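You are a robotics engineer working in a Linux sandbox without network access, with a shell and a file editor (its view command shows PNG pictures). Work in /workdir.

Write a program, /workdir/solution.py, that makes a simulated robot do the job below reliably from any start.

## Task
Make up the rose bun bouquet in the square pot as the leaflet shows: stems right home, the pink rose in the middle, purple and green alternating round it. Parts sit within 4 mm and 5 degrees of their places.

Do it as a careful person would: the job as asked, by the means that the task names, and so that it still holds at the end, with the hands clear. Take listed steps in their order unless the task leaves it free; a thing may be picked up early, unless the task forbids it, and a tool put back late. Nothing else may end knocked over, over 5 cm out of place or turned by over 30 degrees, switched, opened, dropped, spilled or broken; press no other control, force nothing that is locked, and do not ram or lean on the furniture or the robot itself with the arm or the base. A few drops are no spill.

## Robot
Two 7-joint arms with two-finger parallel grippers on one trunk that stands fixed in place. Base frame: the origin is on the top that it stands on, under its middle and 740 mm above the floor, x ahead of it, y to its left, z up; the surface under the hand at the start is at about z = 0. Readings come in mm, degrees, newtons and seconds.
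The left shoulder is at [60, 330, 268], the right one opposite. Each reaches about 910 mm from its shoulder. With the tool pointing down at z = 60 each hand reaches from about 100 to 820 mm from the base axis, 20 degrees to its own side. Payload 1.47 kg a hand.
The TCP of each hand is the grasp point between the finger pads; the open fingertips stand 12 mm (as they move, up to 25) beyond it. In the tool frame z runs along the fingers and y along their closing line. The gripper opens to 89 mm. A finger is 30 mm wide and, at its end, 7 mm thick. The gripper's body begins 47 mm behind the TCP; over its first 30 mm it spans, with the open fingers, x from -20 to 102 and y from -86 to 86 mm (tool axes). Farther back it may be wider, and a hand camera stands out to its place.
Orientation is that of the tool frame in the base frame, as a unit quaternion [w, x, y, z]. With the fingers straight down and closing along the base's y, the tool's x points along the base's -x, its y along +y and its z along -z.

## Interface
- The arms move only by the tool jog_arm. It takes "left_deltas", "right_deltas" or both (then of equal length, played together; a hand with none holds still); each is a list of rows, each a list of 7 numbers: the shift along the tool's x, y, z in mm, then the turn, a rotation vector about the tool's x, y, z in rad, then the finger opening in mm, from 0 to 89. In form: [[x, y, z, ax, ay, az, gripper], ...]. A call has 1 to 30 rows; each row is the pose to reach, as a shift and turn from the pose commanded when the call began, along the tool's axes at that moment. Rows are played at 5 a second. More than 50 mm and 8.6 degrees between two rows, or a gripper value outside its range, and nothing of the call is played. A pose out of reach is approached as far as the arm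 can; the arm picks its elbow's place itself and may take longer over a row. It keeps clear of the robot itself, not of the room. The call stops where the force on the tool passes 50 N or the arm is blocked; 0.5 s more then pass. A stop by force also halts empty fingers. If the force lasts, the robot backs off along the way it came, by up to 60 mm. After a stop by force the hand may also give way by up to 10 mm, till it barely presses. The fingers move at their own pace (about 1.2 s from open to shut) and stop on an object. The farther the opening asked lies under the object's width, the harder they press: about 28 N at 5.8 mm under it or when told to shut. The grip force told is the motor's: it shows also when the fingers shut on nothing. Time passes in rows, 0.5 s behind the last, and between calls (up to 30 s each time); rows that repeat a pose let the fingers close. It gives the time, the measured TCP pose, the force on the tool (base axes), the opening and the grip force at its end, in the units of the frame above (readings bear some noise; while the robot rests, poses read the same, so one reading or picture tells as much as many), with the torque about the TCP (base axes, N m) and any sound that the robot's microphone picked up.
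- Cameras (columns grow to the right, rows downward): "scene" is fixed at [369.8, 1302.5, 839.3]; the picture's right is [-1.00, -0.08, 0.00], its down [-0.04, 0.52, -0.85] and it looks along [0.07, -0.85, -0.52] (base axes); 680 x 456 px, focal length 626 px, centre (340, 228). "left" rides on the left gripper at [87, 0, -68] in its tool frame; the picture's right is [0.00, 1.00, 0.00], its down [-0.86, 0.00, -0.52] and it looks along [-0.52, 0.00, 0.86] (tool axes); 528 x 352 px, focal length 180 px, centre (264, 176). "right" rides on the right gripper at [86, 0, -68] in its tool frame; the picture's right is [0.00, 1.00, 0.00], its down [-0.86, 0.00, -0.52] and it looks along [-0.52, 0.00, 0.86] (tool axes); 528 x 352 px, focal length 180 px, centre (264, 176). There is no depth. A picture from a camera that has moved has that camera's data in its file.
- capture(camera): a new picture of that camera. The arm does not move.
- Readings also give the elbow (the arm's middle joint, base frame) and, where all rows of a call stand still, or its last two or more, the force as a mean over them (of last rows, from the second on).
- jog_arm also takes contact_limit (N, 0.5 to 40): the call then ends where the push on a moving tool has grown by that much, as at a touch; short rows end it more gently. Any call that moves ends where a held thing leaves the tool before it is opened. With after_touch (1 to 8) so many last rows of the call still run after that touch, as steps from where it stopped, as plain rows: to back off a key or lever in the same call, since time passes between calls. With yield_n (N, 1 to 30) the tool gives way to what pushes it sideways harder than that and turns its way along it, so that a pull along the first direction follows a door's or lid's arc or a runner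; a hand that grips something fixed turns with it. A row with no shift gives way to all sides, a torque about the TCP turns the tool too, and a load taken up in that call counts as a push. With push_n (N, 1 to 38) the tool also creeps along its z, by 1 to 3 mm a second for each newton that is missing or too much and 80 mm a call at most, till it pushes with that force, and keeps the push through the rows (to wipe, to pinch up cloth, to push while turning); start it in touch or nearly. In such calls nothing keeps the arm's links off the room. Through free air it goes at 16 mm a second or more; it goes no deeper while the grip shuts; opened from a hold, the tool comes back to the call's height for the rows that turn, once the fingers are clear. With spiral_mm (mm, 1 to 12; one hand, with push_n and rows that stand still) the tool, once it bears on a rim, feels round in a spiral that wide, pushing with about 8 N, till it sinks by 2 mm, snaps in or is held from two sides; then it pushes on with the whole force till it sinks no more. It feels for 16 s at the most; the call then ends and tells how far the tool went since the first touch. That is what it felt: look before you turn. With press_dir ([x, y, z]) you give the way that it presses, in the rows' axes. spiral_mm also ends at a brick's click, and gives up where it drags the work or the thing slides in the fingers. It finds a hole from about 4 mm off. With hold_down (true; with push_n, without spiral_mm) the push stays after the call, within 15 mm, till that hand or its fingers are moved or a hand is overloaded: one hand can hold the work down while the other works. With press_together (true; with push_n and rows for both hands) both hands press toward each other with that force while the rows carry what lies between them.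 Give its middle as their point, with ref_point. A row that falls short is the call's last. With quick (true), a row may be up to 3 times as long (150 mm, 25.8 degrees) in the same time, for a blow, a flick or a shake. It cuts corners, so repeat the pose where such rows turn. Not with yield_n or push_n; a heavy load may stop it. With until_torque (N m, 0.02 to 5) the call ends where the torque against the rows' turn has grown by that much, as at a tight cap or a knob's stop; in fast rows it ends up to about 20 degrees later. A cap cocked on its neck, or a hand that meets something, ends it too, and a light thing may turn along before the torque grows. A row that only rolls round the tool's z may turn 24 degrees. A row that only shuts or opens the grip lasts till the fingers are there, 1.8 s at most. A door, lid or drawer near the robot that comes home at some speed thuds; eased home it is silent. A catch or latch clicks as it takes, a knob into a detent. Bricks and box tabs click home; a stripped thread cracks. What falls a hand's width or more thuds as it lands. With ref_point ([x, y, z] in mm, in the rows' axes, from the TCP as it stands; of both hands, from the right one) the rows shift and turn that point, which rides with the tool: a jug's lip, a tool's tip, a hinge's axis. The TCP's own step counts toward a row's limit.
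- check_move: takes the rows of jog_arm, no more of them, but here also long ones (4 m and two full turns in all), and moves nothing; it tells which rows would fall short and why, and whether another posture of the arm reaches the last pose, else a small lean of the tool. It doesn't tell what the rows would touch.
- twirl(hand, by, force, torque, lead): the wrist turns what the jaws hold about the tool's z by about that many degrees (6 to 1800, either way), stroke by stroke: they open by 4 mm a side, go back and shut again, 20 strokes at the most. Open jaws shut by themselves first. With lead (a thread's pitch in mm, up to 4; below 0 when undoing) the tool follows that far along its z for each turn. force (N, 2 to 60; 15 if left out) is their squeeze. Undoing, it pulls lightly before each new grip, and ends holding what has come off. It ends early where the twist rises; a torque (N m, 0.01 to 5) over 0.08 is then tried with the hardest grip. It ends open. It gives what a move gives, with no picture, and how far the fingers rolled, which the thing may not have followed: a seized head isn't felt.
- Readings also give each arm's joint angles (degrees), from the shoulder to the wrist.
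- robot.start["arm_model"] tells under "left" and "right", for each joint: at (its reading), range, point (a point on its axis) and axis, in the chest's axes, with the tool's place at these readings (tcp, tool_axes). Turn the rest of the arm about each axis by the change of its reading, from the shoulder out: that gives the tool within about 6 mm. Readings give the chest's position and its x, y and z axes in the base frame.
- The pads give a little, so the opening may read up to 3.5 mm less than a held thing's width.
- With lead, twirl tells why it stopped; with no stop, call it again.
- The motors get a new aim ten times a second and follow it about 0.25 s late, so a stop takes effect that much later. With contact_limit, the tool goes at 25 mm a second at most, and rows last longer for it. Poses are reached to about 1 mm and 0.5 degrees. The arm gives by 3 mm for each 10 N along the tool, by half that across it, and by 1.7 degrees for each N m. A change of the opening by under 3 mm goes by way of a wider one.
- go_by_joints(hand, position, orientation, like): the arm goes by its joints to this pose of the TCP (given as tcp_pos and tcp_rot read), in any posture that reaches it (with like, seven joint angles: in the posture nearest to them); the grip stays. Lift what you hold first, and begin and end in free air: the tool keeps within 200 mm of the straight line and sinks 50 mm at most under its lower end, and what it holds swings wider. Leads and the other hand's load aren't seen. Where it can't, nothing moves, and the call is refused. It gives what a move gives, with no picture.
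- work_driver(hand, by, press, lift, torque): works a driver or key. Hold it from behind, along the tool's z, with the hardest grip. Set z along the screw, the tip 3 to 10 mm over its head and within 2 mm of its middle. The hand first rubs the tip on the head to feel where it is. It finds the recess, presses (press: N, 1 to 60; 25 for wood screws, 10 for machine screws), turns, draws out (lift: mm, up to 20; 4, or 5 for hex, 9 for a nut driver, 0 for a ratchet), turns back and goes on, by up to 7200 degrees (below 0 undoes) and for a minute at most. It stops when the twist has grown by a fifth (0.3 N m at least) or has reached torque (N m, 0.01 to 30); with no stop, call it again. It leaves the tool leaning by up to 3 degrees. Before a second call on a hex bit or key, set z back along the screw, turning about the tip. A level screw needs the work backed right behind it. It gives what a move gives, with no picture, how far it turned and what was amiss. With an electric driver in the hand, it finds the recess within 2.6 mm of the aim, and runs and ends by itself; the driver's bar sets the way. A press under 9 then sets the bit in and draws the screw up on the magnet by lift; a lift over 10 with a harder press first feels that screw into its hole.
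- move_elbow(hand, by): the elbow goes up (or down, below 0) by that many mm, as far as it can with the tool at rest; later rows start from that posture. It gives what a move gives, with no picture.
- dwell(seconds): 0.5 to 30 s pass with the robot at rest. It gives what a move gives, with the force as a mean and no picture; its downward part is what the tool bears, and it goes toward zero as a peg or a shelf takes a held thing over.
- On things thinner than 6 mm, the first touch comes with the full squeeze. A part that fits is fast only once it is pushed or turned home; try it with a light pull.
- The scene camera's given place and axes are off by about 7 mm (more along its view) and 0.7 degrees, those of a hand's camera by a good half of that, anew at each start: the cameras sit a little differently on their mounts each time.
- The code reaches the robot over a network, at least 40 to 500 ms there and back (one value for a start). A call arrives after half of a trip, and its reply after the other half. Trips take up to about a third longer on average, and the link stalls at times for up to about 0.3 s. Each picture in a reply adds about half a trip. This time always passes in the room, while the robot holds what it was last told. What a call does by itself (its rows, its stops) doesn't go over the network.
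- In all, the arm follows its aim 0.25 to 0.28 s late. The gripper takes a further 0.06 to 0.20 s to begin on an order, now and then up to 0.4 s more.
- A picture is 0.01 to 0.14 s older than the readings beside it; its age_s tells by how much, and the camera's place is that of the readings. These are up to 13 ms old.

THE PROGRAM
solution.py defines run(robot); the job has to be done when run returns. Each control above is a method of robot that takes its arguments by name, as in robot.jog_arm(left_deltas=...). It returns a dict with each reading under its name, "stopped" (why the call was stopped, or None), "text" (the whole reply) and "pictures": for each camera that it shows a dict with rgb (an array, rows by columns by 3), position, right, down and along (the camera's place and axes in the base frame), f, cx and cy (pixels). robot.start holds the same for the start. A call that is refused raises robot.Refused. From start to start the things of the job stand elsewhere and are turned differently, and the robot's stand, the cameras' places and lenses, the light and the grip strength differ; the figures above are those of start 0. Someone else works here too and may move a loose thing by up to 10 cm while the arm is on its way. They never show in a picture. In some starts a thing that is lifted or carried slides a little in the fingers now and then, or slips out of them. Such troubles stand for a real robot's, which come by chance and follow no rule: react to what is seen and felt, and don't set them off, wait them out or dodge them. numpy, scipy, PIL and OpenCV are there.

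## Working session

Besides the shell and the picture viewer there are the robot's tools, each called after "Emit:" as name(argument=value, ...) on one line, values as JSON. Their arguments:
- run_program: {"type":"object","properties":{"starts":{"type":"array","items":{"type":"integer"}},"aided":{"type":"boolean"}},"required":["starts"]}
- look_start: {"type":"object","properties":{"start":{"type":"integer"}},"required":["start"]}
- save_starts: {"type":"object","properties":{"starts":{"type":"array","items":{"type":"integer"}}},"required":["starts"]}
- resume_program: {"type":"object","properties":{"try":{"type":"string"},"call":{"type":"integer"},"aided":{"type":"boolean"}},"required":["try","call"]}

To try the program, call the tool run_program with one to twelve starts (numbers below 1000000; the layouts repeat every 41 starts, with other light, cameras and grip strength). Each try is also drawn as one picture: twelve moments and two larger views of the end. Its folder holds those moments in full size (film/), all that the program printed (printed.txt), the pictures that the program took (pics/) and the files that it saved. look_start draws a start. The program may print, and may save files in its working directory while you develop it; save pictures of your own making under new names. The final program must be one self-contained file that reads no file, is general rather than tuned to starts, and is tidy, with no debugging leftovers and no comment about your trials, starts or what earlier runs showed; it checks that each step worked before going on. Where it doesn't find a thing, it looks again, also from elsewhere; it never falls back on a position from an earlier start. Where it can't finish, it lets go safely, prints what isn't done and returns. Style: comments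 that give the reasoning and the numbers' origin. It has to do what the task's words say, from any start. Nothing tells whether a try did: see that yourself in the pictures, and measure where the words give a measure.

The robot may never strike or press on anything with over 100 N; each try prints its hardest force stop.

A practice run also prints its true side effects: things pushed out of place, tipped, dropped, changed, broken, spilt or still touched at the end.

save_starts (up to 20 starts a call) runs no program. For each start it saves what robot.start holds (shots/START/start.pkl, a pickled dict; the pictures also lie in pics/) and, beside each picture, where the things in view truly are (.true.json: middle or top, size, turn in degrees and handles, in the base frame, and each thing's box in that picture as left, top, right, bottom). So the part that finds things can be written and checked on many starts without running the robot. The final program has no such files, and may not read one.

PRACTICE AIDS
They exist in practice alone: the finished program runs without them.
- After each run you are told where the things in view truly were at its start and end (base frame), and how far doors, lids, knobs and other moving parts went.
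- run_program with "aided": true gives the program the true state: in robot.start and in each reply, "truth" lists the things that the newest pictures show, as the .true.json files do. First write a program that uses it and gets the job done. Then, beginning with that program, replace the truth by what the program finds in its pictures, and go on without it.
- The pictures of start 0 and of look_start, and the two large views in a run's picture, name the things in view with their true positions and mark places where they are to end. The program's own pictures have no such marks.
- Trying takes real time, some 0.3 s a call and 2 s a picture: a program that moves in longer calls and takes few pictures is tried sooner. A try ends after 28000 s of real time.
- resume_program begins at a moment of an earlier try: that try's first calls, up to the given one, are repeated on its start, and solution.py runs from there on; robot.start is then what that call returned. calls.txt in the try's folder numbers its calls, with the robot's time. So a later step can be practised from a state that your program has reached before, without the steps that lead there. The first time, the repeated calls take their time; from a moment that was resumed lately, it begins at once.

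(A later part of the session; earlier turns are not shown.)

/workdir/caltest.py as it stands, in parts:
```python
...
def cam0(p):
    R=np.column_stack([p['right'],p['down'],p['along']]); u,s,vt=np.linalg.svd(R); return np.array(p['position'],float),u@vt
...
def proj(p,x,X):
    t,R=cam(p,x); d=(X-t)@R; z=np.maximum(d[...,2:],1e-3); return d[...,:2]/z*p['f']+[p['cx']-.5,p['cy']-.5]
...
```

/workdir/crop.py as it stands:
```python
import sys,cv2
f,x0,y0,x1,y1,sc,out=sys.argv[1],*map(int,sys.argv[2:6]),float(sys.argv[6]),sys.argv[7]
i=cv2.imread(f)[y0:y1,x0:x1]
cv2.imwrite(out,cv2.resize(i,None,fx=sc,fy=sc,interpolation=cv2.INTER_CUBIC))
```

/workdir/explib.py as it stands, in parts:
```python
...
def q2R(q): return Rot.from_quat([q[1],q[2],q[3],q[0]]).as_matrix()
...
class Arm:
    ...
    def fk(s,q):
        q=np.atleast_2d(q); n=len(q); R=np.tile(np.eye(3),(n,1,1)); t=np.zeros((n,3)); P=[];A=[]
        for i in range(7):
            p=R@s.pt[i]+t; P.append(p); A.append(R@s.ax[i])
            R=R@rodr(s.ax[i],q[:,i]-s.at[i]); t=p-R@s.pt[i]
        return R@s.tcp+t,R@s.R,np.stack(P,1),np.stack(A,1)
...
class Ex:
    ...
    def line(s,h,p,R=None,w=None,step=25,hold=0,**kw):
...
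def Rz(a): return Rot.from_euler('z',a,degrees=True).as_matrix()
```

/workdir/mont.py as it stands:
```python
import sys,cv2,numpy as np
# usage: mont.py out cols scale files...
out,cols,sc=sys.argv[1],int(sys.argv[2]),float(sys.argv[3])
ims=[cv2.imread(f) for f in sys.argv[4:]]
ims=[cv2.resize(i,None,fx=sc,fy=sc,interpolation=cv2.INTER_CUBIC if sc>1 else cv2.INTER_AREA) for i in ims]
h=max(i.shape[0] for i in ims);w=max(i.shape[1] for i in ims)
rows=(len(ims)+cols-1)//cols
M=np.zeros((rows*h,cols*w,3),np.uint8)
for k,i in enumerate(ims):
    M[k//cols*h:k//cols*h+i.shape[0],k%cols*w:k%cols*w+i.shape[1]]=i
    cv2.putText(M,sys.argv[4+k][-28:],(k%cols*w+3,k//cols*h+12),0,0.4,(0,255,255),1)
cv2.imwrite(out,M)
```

```bash
cd /workdir; cat > t1.py <<'E'
from caltest import *
import sys
np.set_printoptions(suppress=True,precision=2,linewidth=150)
L=pickle.load(open('runs/005_start26/log.pkl','rb'))
for h in('left','right'):
    A=[];b=[];LL=[l for l in L if l['h']==h]
    for l in LL:
        t,R=cam0(l['pic']); Rt=q2R(l['rd'][h+'_tcp_rot']); A.append(np.c_[Rt,np.eye(3)]); b.append(t-l['rd'][h+'_tcp_pos'])
    x=np.linalg.lstsq(np.vstack(A),np.concatenate(b),rcond=1e-3)[0]; print(h,x)
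    for l,a,bb in zip(LL,A,b):
        t,R=cam0(l['pic']); Rt=q2R(l['rd'][h+'_tcp_rot'])
        print(l['rd'][h+'_tcp_pos'],bb-a@x,Rot.from_matrix(Rt.T@R@CAMR.T).as_rotvec(degrees=True),l['pic']['age_s'])
import glob
for s in range(12):
    st=pickle.load(open(f'shots/{s}/start.pkl','rb'))
    print(s,*[q2R(st[h+'_tcp_rot']).T@(st['pictures'][h]['position']-st[h+'_tcp_pos']) for h in('left','right')],*[Rot.from_matrix(q2R(st[h+'_tcp_rot']).T@cam0(st['pictures'][h])[1]@CAMR.T).as_rotvec(degrees=True) for h in('left','right')],st['pictures']['left']['f'],st['pictures']['right']['f'],st['pictures']['scene']['f'])
E
python3 t1.py
```

```text
left [ 86.49   0.11 -67.69  -0.47   2.21  -0.17]
[283.6, 81.4, 317.0] [ 0.1   0.14 -0.04] [ 0.07  0.04 -0.01] 0.04
[300.1, -39.1, 296.9] [-0.14  0.35  0.15] [ 0.09 -0.11  0.03] 0.052
[307.3, 75.3, 282.0] [ 0.15 -0.06 -0.18] [ 0.06 -0.08  0.09] 0.023
[300.8, 189.0, 302.1] [ 0.    0.08 -0.17] [-0.06 -0.02 -0.01] 0.022
[269.6, 157.3, 276.2] [-0.21 -0.11  0.  ] [ 0.01  0.01 -0.05] 0.026
[313.0, -86.3, 227.1] [-0.17 -0.36  0.03] [-0.01  0.07  0.01] 0.043
[240.4, 300.9, 232.6] [ 0.02 -0.07  0.17] [-0.13  0.05 -0.01] 0.049
[298.4, 283.8, 232.7] [-0.17 -0.23  0.09] [-0.01  0.04 -0.01] 0.032
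[315.3, 341.3, 232.8] [-0.16  0.16 -0.07] [ 0.07 -0.09 -0.09] 0.043
[318.5, 308.5, 232.7] [-0.08 -0.04 -0.17] [-0.02 -0.04  0.01] 0.043
[265.4, 280.1, 233.2] [ 0.13 -0.06 -0.16] [-0.1  -0.01 -0.01] 0.053
[349.8, 27.0, 498.9] [-0.09 -0.13  0.56] [-0.08 -0.04 -0.11] 0.029
[349.8, 26.6, 499.1] [ 0.12  0.07 -0.04] [ 0.01 -0.05 -0.03] 0.023
[349.8, 26.6, 499.1] [ 0.12  0.07 -0.04] [ 0.01 -0.05 -0.04] 0.024
[349.8, 26.6, 499.1] [ 0.12  0.07 -0.04] [ 0.01 -0.05 -0.03] 0.046
[349.8, 26.6, 499.1] [ 0.12  0.07 -0.04] [ 0.01 -0.05 -0.04] 0.033
[349.8, 26.6, 499.1] [ 0.12  0.07 -0.04] [ 0.01 -0.05 -0.04] 0.035
right [ 86.54  -0.07 -35.76  -0.07   0.3   31.42]
[350.0, -100.7, 399.8] [-0.04 -0.06 -0.22] [ 0.05 -0.01  0.  ] 0.051
[349.9, -100.2, 400.0] [-0.01  0.03 -0.08] [-0.13  0.03 -0.01] 0.021
[349.9, -100.2, 400.0] [-0.01  0.03 -0.08] [-0.13  0.03 -0.01] 0.023
[349.9, -100.2, 400.0] [-0.01  0.03 -0.08] [-0.13  0.02 -0.01] 0.035
[350.1, -99.8, 399.8] [ 0.03 -0.02  0.22] [0.04 0.   0.03] 0.031
[350.1, -99.8, 399.8] [ 0.03 -0.02  0.22] [0.04 0.   0.03] 0.024
0 [ 86.   -1.1 -67.9] [ 86.2  -0.1 -67.5] [-0.08  0.01 -0.  ] [-0.06  0.   -0.  ] 180.3 180.3 626.4
1 [ 84.3   0.4 -67.5] [ 86.2   0.1 -67.2] [-0.04  0.   -0.02] [-0.05 -0.01 -0.01] 180.3 180.3 626.4
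2 [ 85.1   1.1 -67.4] [ 86.1   0.  -67.1] [-0.06 -0.05 -0.13] [-0.09 -0.01 -0.12] 180.3 180.3 620.5
3 [ 86.9  -2.1 -67.8] [ 86.7   0.  -67.1] [-0.01 -0.01  0.03] [-0.01 -0.    0.03] 180.3 180.3 451.3
4 [ 85.    0.4 -67.8] [ 86.3   0.5 -67.4] [-0.01 -0.07  0.01] [ 0.01 -0.05 -0.01] 180.3 180.3 626.4
5 [ 83.9  -0.2 -67.2] [ 86.3   0.1 -66.9] [-0.   -0.03  0.01] [ 0.   -0.05  0.01] 180.3 180.3 525.6
6 [ 87.2  -2.5 -67.5] [ 86.4  -0.1 -66.8] [0.01 0.03 0.03] [-0.   -0.02  0.03] 180.3 180.3 597.3
7 [ 84.5  -0.5 -67.7] [ 86.3   0.1 -67.1] [-0.01 -0.04  0.05] [-0.02 -0.05  0.07] 180.3 180.3 626.4
8 [ 87.2  -2.2 -67.6] [ 86.6  -0.1 -67.2] [-0.03 -0.    0.11] [-0.02 -0.05  0.1 ] 180.3 180.3 626.4
9 [ 88.7  -0.1 -67.6] [ 86.8  -0.2 -67.2] [-0.09  0.03 -0.09] [-0.06  0.04 -0.1 ] 180.3 180.3 616.7
10 [ 85.   -1.9 -67.6] [ 86.4  -0.1 -67.1] [ 0.   -0.09 -0.01] [-0.02 -0.1   0.02] 180.3 180.3 626.4
11 [ 88.7  -0.2 -67.6] [ 86.5   -0.07 -67.2 ] [-0.    0.03  0.05] [-0.01  0.04 -0.02] 180.3 180.3 626.4
```

```bash
cd /workdir; P=runs/004_start0/pics; python3 crop.py $P/012_left.png 170 75 345 310 5 v/a.png; python3 crop.py $P/022_left.png 185 120 425 295 5 v/b.png
cat > t2.py <<'E'
from caltest import *
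L=pickle.load(open('runs/005_start26/log.pkl','rb'))
x=np.array([-2.13,-1.5,-1.6,-1.35,-.45,-1.38,-.25])
# rectify gripper side views into the tool's x-z / y-z planes
ims=[]
for i,ax in((11,0),(13,1),(15,1),(17,1)):
    l=L[i]; t=np.array(l['rd']['right_tcp_pos']);R=q2R(l['rd']['right_tcp_rot'])
    a=np.arange(-130,130,.5); z=np.arange(40,-260,-.5); A,Z=np.meshgrid(a,z)
    X=t+A[...,None]*R[:,ax]+Z[...,None]*R[:,2]
    im=cv2.remap(l['pic']['rgb'][...,::-1],proj(l['pic'],x,X).astype('f4'),None,cv2.INTER_CUBIC)
    im=np.clip(im*1.4,0,255).astype('u1')
    for k in range(-120,130,20): cv2.line(im,((k+130)*2,0),((k+130)*2,600),(0,200,255) if k else (0,0,255),1); cv2.putText(im,str(k),((k+130)*2,595),0,.35,(0,0,0))
    for k in range(-240,41,20): cv2.line(im,(0,(40-k)*2),(520,(40-k)*2),(0,200,255) if k else (0,0,255),1); cv2.putText(im,str(k),(0,(40-k)*2),0,.4,(0,0,0))
    ims.append(im)
cv2.imwrite('v/c.png',np.hstack(ims))
E
python3 t2.py
```

```text
(no output)
```

View /workdir/v/a.png

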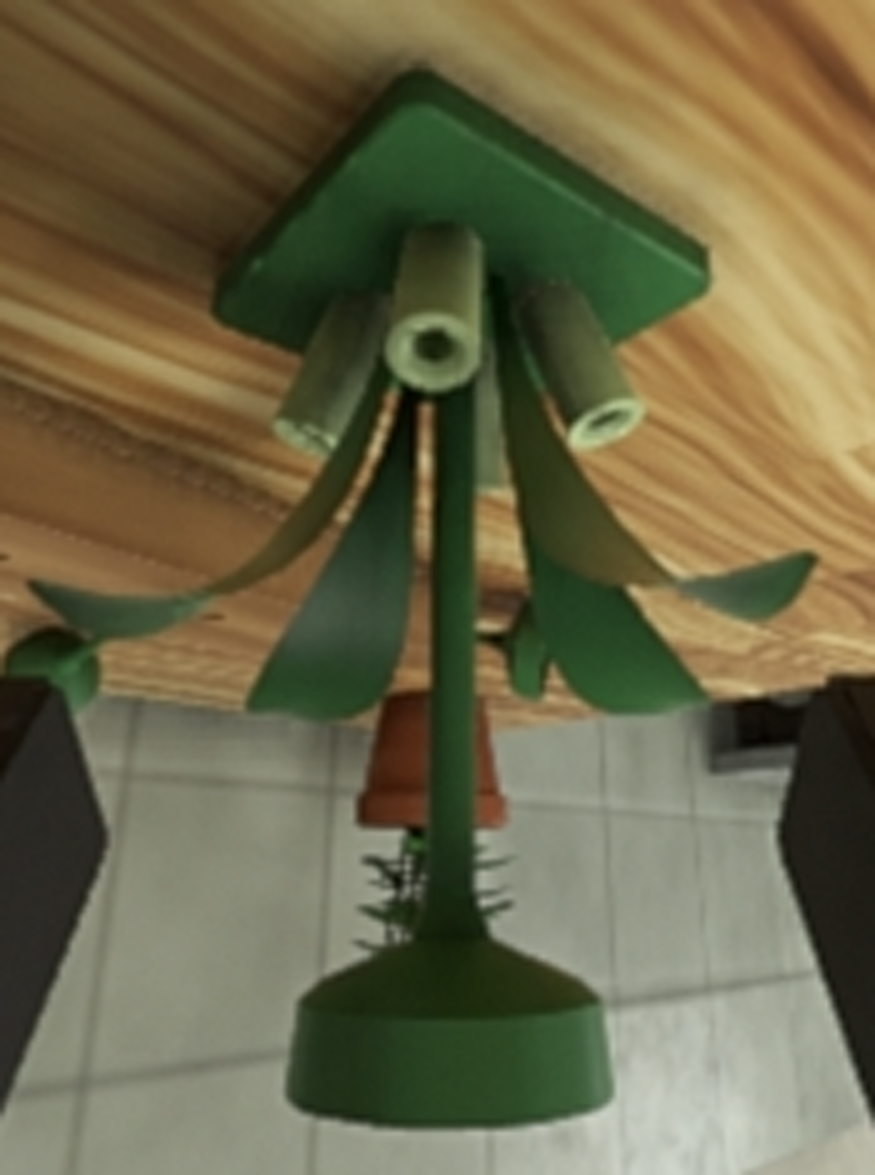

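View /workdir/v/b.png

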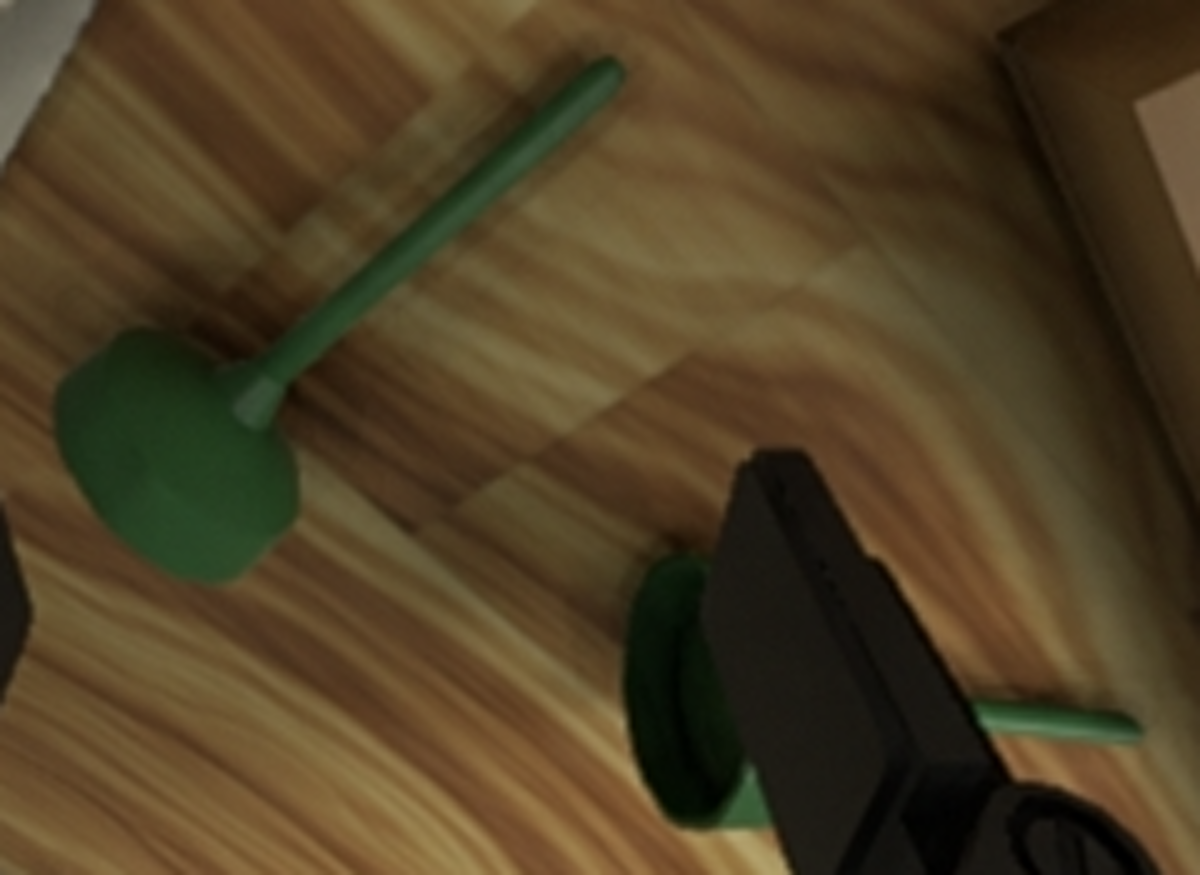

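View /workdir/v/c.png

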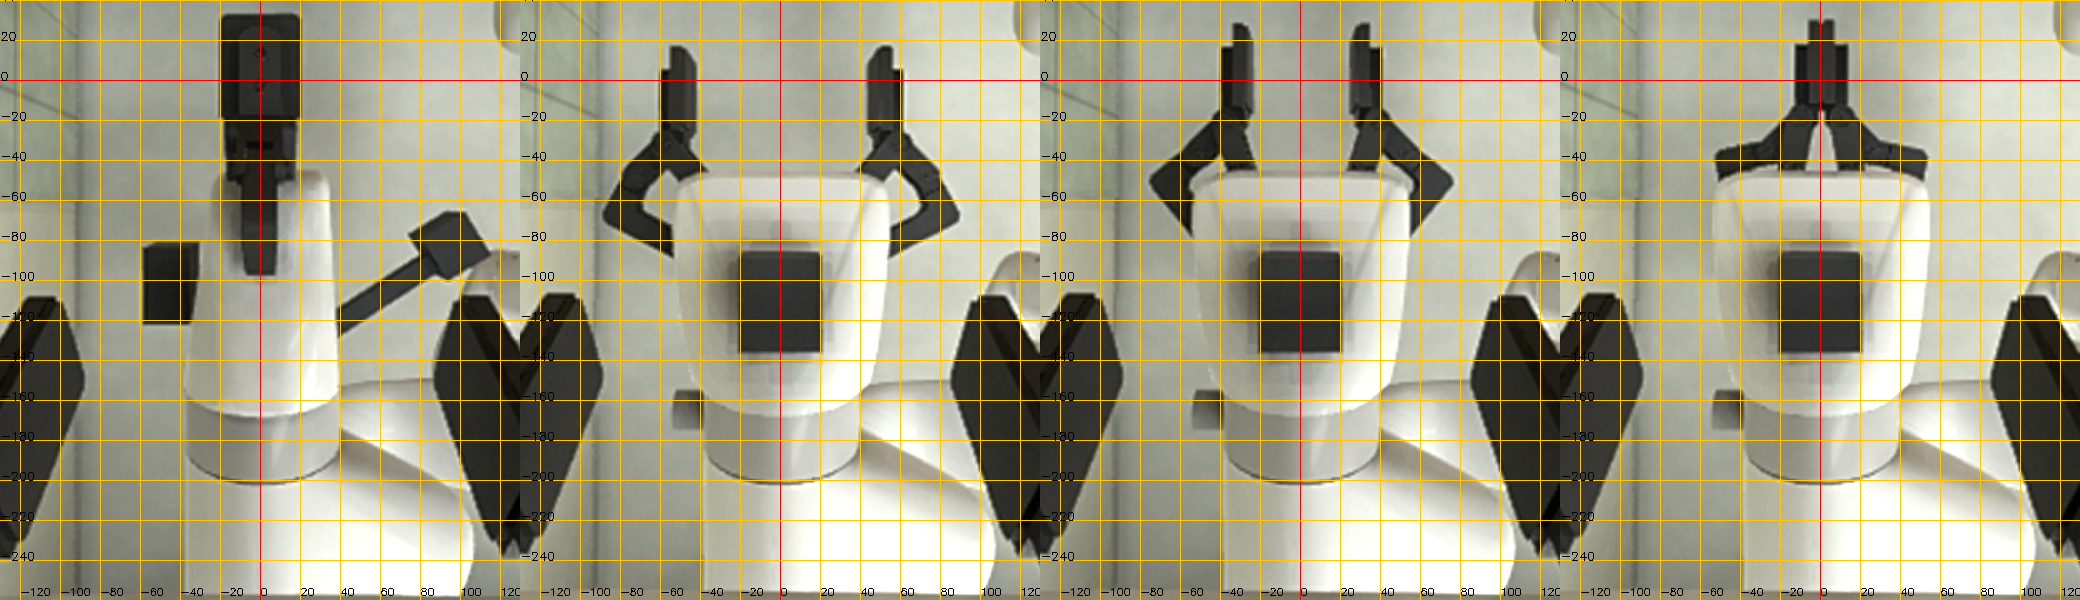

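```bash
cd /workdir; python3 mont.py v/a.png 5 0.75 shots/{1,2,3,4,5,6,7,8,9,10,11,12,13,14,15,16,17,18,19,20,21,22,23,24,25,26,27,28,29}/pics/000_left.png
```

```text
(no output)
```

View /workdir/v/a.png

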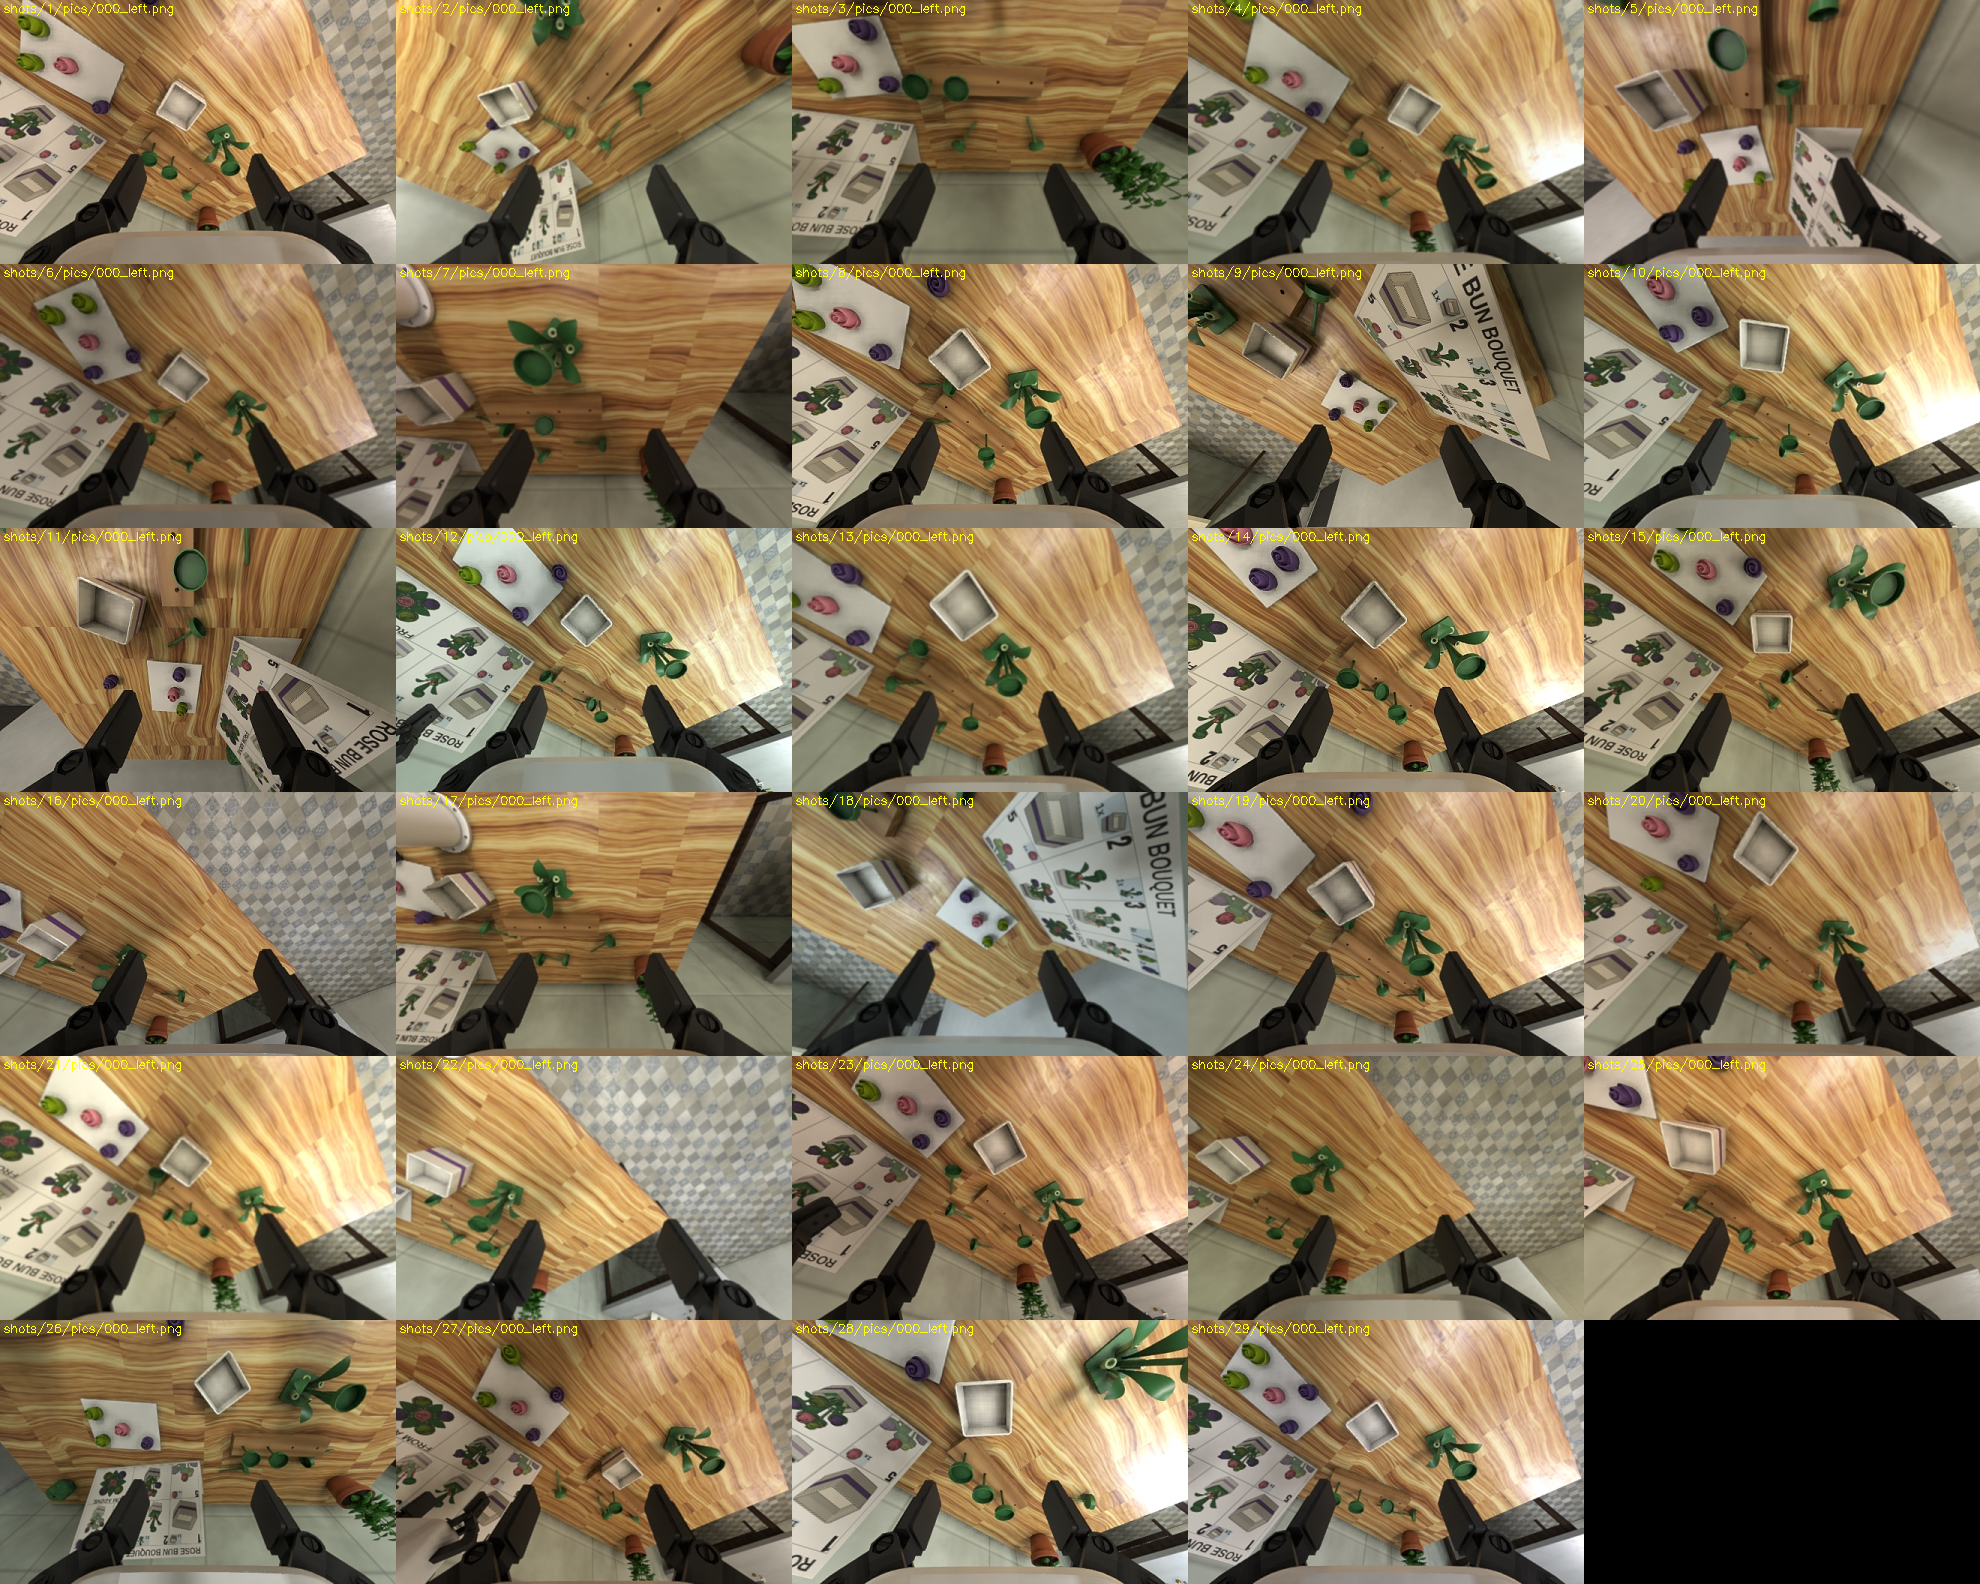

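```bash
cd /workdir; cat > t3.py <<'E'
from caltest import *
import json
np.set_printoptions(suppress=True,precision=2,linewidth=150)
W=900
plot=np.zeros((W,2*W,3),'u1')+255
col={'pink':(180,100,255),'purp':(150,0,120),'gree':(0,220,150),'cupp':(0,100,0),'stem':(80,160,0),'bun ':(150,150,150),'wood':(0,130,220),'band':(255,0,0),'pot':(0,0,0)}
for s in range(30):
    st=pickle.load(open(f'shots/{s}/start.pkl','rb'))
    for c in('left','right','scene'):
        p=st['pictures'][c]; im=cv2.GaussianBlur(p['rgb'].astype('f4'),(0,0),.7)+4
        ab=np.dstack([np.log(im[...,0]/im[...,1]),np.log(im[...,2]/im[...,1])])
        m=(ab[...,0]-ab[...,1]>.45)&(ab[...,0]>0.05)&(im.max(2)<250)&(im[...,1]>40)
        ref=np.median(ab[m],0)
        if s<12: print(s,c,ref,m.mean().round(2),np.median(im[m],0))
        def add(k,v):
            for j,vv in enumerate((v,v-ref+[.33,-.55])):
                for q in vv: cv2.circle(plot,(int(j*W+W/2+q[0]*300),int(W*.4-q[1]*250)),1,col[k],-1)
        add('wood',ab[m][::3000])
        for t in json.load(open(f'shots/{s}/pics/000_{c}.true.json'))['things']:
            k=t['name'][:4]; X=np.array(t['centre'])
            if k=='stem' and 'holder' in t['name']: X[2]=157
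            elif k=='cupp':
                if t['tilt']>3: continue
                X[2]=118
            elif k=='bun ': X=X+Rz(t['yaw'])@[40,0,4]
            elif k=='squa': k='pot';X[2]=80
            elif k not in('pink','purp','gree'): continue
            u,v=proj(p,np.zeros(7),X).round().astype(int)
            if 5<u<im.shape[1]-5 and 5<v<(200 if c!='scene' else 450): add(k,ab[v-2:v+3:2,u-2:u+3:2].reshape(-1,2))
for j in(0,1):
  for a in np.arange(-1.4,1.5,.2):
    cv2.line(plot,(int(j*W+W/2+a*300),0),(int(j*W+W/2+a*300),W),(220,220,220)); cv2.putText(plot,'%.1f'%a,(int(j*W+W/2+a*300),W-5),0,.4,(0,0,0))
  for b in np.arange(-2,1.5,.2):
    cv2.line(plot,(0,int(W*.4-b*250)),(2*W,int(W*.4-b*250)),(220,220,220)); cv2.putText(plot,'%.1f'%b,(j*W,int(W*.4-b*250)),0,.4,(0,0,0))
cv2.imwrite('v/a.png',plot)
E
python3 t3.py
```

```text
0 left [ 0.23 -0.46] 0.4 [155.   123.92  77.44]
0 right [ 0.22 -0.42] 0.26 [134.09 106.15  69.78]
0 scene [ 0.26 -0.51] 0.39 [179.96 136.54  81.63]
1 left [ 0.28 -0.48] 0.42 [178.86 135.51  83.39]
1 right [ 0.21 -0.42] 0.22 [137.85 110.71  73.75]
1 scene [ 0.25 -0.53] 0.35 [168.07 131.76  77.28]
2 left [ 0.27 -0.52] 0.54 [160.79 123.36  74.29]
2 right [ 0.27 -0.53] 0.46 [149.81 113.14  67.17]
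2 scene [ 0.27 -0.51] 0.41 [144.84 110.47  66.51]
3 left [ 0.3  -0.55] 0.46 [133.42  97.02  55.98]
3 right [ 0.32 -0.58] 0.47 [122.09  88.1   49.45]
3 scene [ 0.32 -0.59] 0.35 [137.2   99.05  54.64]
4 left [ 0.24 -0.49] 0.45 [149.98 117.93  71.28]
4 right [ 0.23 -0.45] 0.31 [164.94 129.97  81.82]
4 scene [ 0.33 -0.57] 0.29 [173.25 125.    70.94]
5 left [ 0.29 -0.46] 0.43 [146.88 108.95  69.74]
5 right [ 0.31 -0.52] 0.42 [139.01 102.29  60.44]
5 scene [ 0.29 -0.49] 0.47 [160.47 119.47  72.77]
6 left [ 0.28 -0.49] 0.44 [144.86 109.51  66.92]
6 right [ 0.25 -0.42] 0.33 [119.97  92.99  60.42]
6 scene [ 0.29 -0.51] 0.46 [134.14 101.13  61.19]
7 left [ 0.32 -0.52] 0.55 [148.47 105.77  62.19]
7 right [ 0.32 -0.51] 0.35 [109.5   79.57  47.94]
7 scene [ 0.29 -0.5 ] 0.46 [124.31  92.95  56.49]
8 left [ 0.26 -0.47] 0.44 [182.75 139.49  87.62]
8 right [ 0.24 -0.45] 0.33 [145.65 113.41  71.9 ]
8 scene [ 0.28 -0.5 ] 0.27 [153.72 114.52  68.93]
9 left [ 0.27 -0.48] 0.31 [146.33 109.32  67.21]
9 right [ 0.31 -0.53] 0.44 [176.57 128.16  76.8 ]
9 scene [ 0.29 -0.52] 0.49 [151.23 112.66  67.11]
10 left [ 0.23 -0.48] 0.41 [167.73 134.85  81.75]
10 right [ 0.23 -0.49] 0.31 [156.62 123.83  75.17]
10 scene [ 0.25 -0.51] 0.3 [158.64 123.47  73.63]
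11 left [ 0.28 -0.5 ] 0.45 [148.34 111.78  68.03]
11 right [ 0.27 -0.5 ] 0.39 [151.83 115.21  69.88]
11 scene [ 0.28 -0.51] 0.42 [152.17 114.76  68.98]
```

View /workdir/v/a.png

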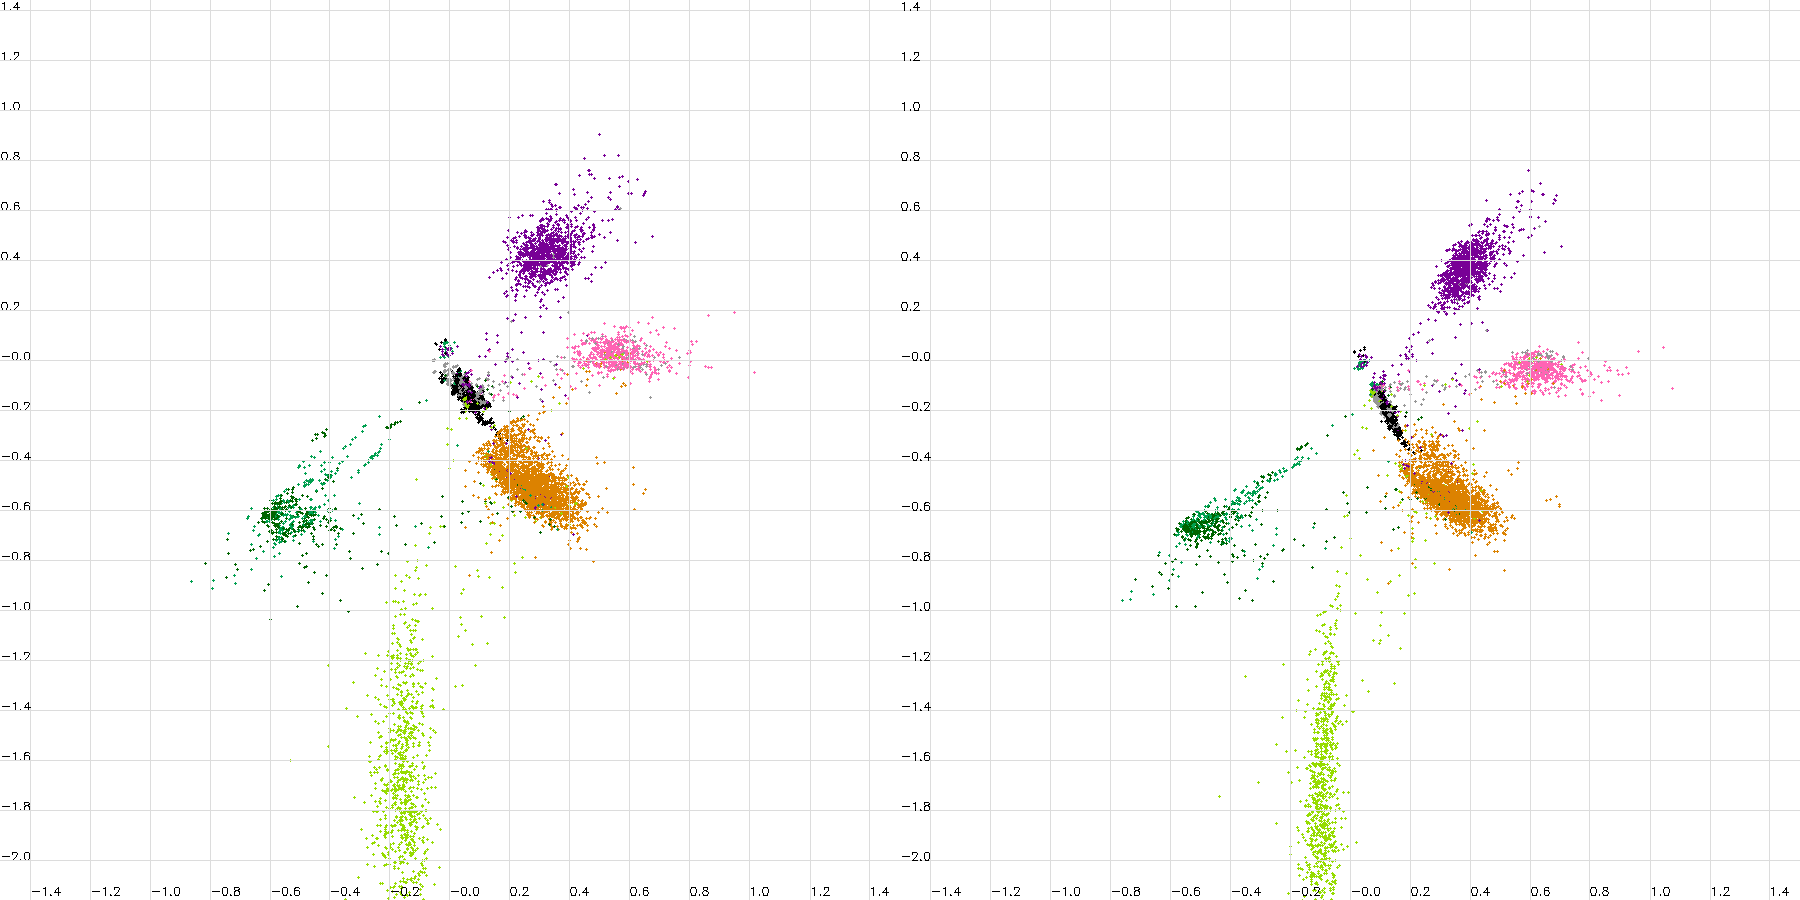

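```bash
cd /workdir; cat > t4.py <<'E'
from caltest import *
np.set_printoptions(suppress=True,precision=2,linewidth=150)
st=pickle.load(open('shots/26/start.pkl','rb'))
for h in('left','right'):
    a=Arm(st,h); t,R,P,A=a.fk(np.zeros(7)); print(h,t,R,P,A,sep='\n')
L=pickle.load(open('runs/005_start26/log.pkl','rb'))
x=np.array([-2.13,-1.5,-1.6,-1.35,-.45,-1.38,-.25])
ims=[]
def rect(p,x,o,u,v,ur,vr,s=1.):
    a=np.arange(*ur,s); z=np.arange(vr[1],vr[0],-s); A,Z=np.meshgrid(a,z)
    X=np.array(o)+A[...,None]*np.array(u)+Z[...,None]*np.array(v)
    im=cv2.remap(p['rgb'][...,::-1],proj(p,x,X).astype('f4'),None,cv2.INTER_CUBIC); im=np.clip(im*1.5,0,255).astype('u1')
    for k in range(ur[0],ur[1],50): cv2.line(im,(int((k-ur[0])/s),0),(int((k-ur[0])/s),2000),(0,200,255) if k else (0,0,255),1); cv2.putText(im,str(k),(int((k-ur[0])/s),10),0,.35,(255,0,0))
    for k in range(vr[0],vr[1],50): cv2.line(im,(0,int((vr[1]-k)/s)),(2000,int((vr[1]-k)/s)),(0,200,255) if k else (0,0,255),1); cv2.putText(im,str(k),(0,int((vr[1]-k)/s)),0,.4,(255,0,0))
    return im
for s in (0,1,4,8,3):
    p=pickle.load(open(f'shots/{s}/start.pkl','rb'))['pictures']['scene']; print(p['position'])
    ims.append(rect(p,np.zeros(7),[0,0,0],[1,0,0] if s!=3 else [0,1,0],[0,0,1],(-250,200),(-50,900),1.2))
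cv2.imwrite('v/a.png',np.hstack(ims))
print([L[i]['pic']['position'] for i in(0,1,4,5,8,9)])
ims=[rect(L[i]['pic'],x,[0,0,0],[1,0,0],[0,0,1],(-250,200),(-50,450)) for i in (0,4,8,9)]+[rect(L[i]['pic'],x,[0,0,0],[0,1,0],[0,0,1],(-250,200),(-50,450)) for i in (1,5,4)]+[rect(L[1]['pic'],x,[0,0,0],[1,0,0],[0,1,0],(-250,200),(-250,250))]
cv2.imwrite('v/b.png',np.vstack([np.hstack(ims[:4]),np.hstack(ims[4:])]))
E
python3 t4.py
```

```text
left
[[ -41.09  330.02 1150.49]]
[[[-1. -0.  0.]
  [ 0. -1. -0.]
  [ 0. -0.  1.]]]
[[[  59.9   330.    268.1 ]
  [  59.9   330.    268.1 ]
  [  59.96  329.99  561.13]
  [ 112.38  330.01  561.17]
  [  34.9   329.98  903.68]
  [  34.9   329.98  903.68]
  [ -41.09  330.03 1000.69]]]
[[[ 0.  0. -1.]
  [ 0.  1.  0.]
  [-0.  0. -1.]
  [ 0.  1.  0.]
  [-0. -0. -1.]
  [ 0.  1.  0.]
  [-0.  0. -1.]]]
right
[[ -40.98 -330.01 1150.46]]
[[[-1.  0. -0.]
  [-0. -1.  0.]
  [-0.  0.  1.]]]
[[[  59.9  -330.    268.1 ]
  [  59.9  -330.    268.1 ]
  [  59.95 -329.95  561.09]
  [ 112.48 -329.98  561.15]
  [  34.99 -329.94  903.64]
  [  34.99 -329.94  903.64]
  [ -41.01 -329.94 1000.66]]]
[[[ 0.  0.  1.]
  [-0.  1.  0.]
  [ 0. -0.  1.]
  [-0.  1. -0.]
  [-0.  0.  1.]
  [-0.  1. -0.]
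  [-0.  0.  1.]]]
[ 369.8 1302.5  839.3]
[ 748.5 1153.   942.8]
[ 550.4 1546.7 1166.4]
[-416.9 -157.2 1113.7]
[  22.9  131.2 1190.1]
[array([249.5, 103.7, 419.4]), array([299.5,   2.1, 399.7]), array([199.4, 202.4, 349.4]), array([299.5, -47.8, 329.7]), array([392. , 384.2, 299.2]), array([401.4, 285. , 299. ])]
```

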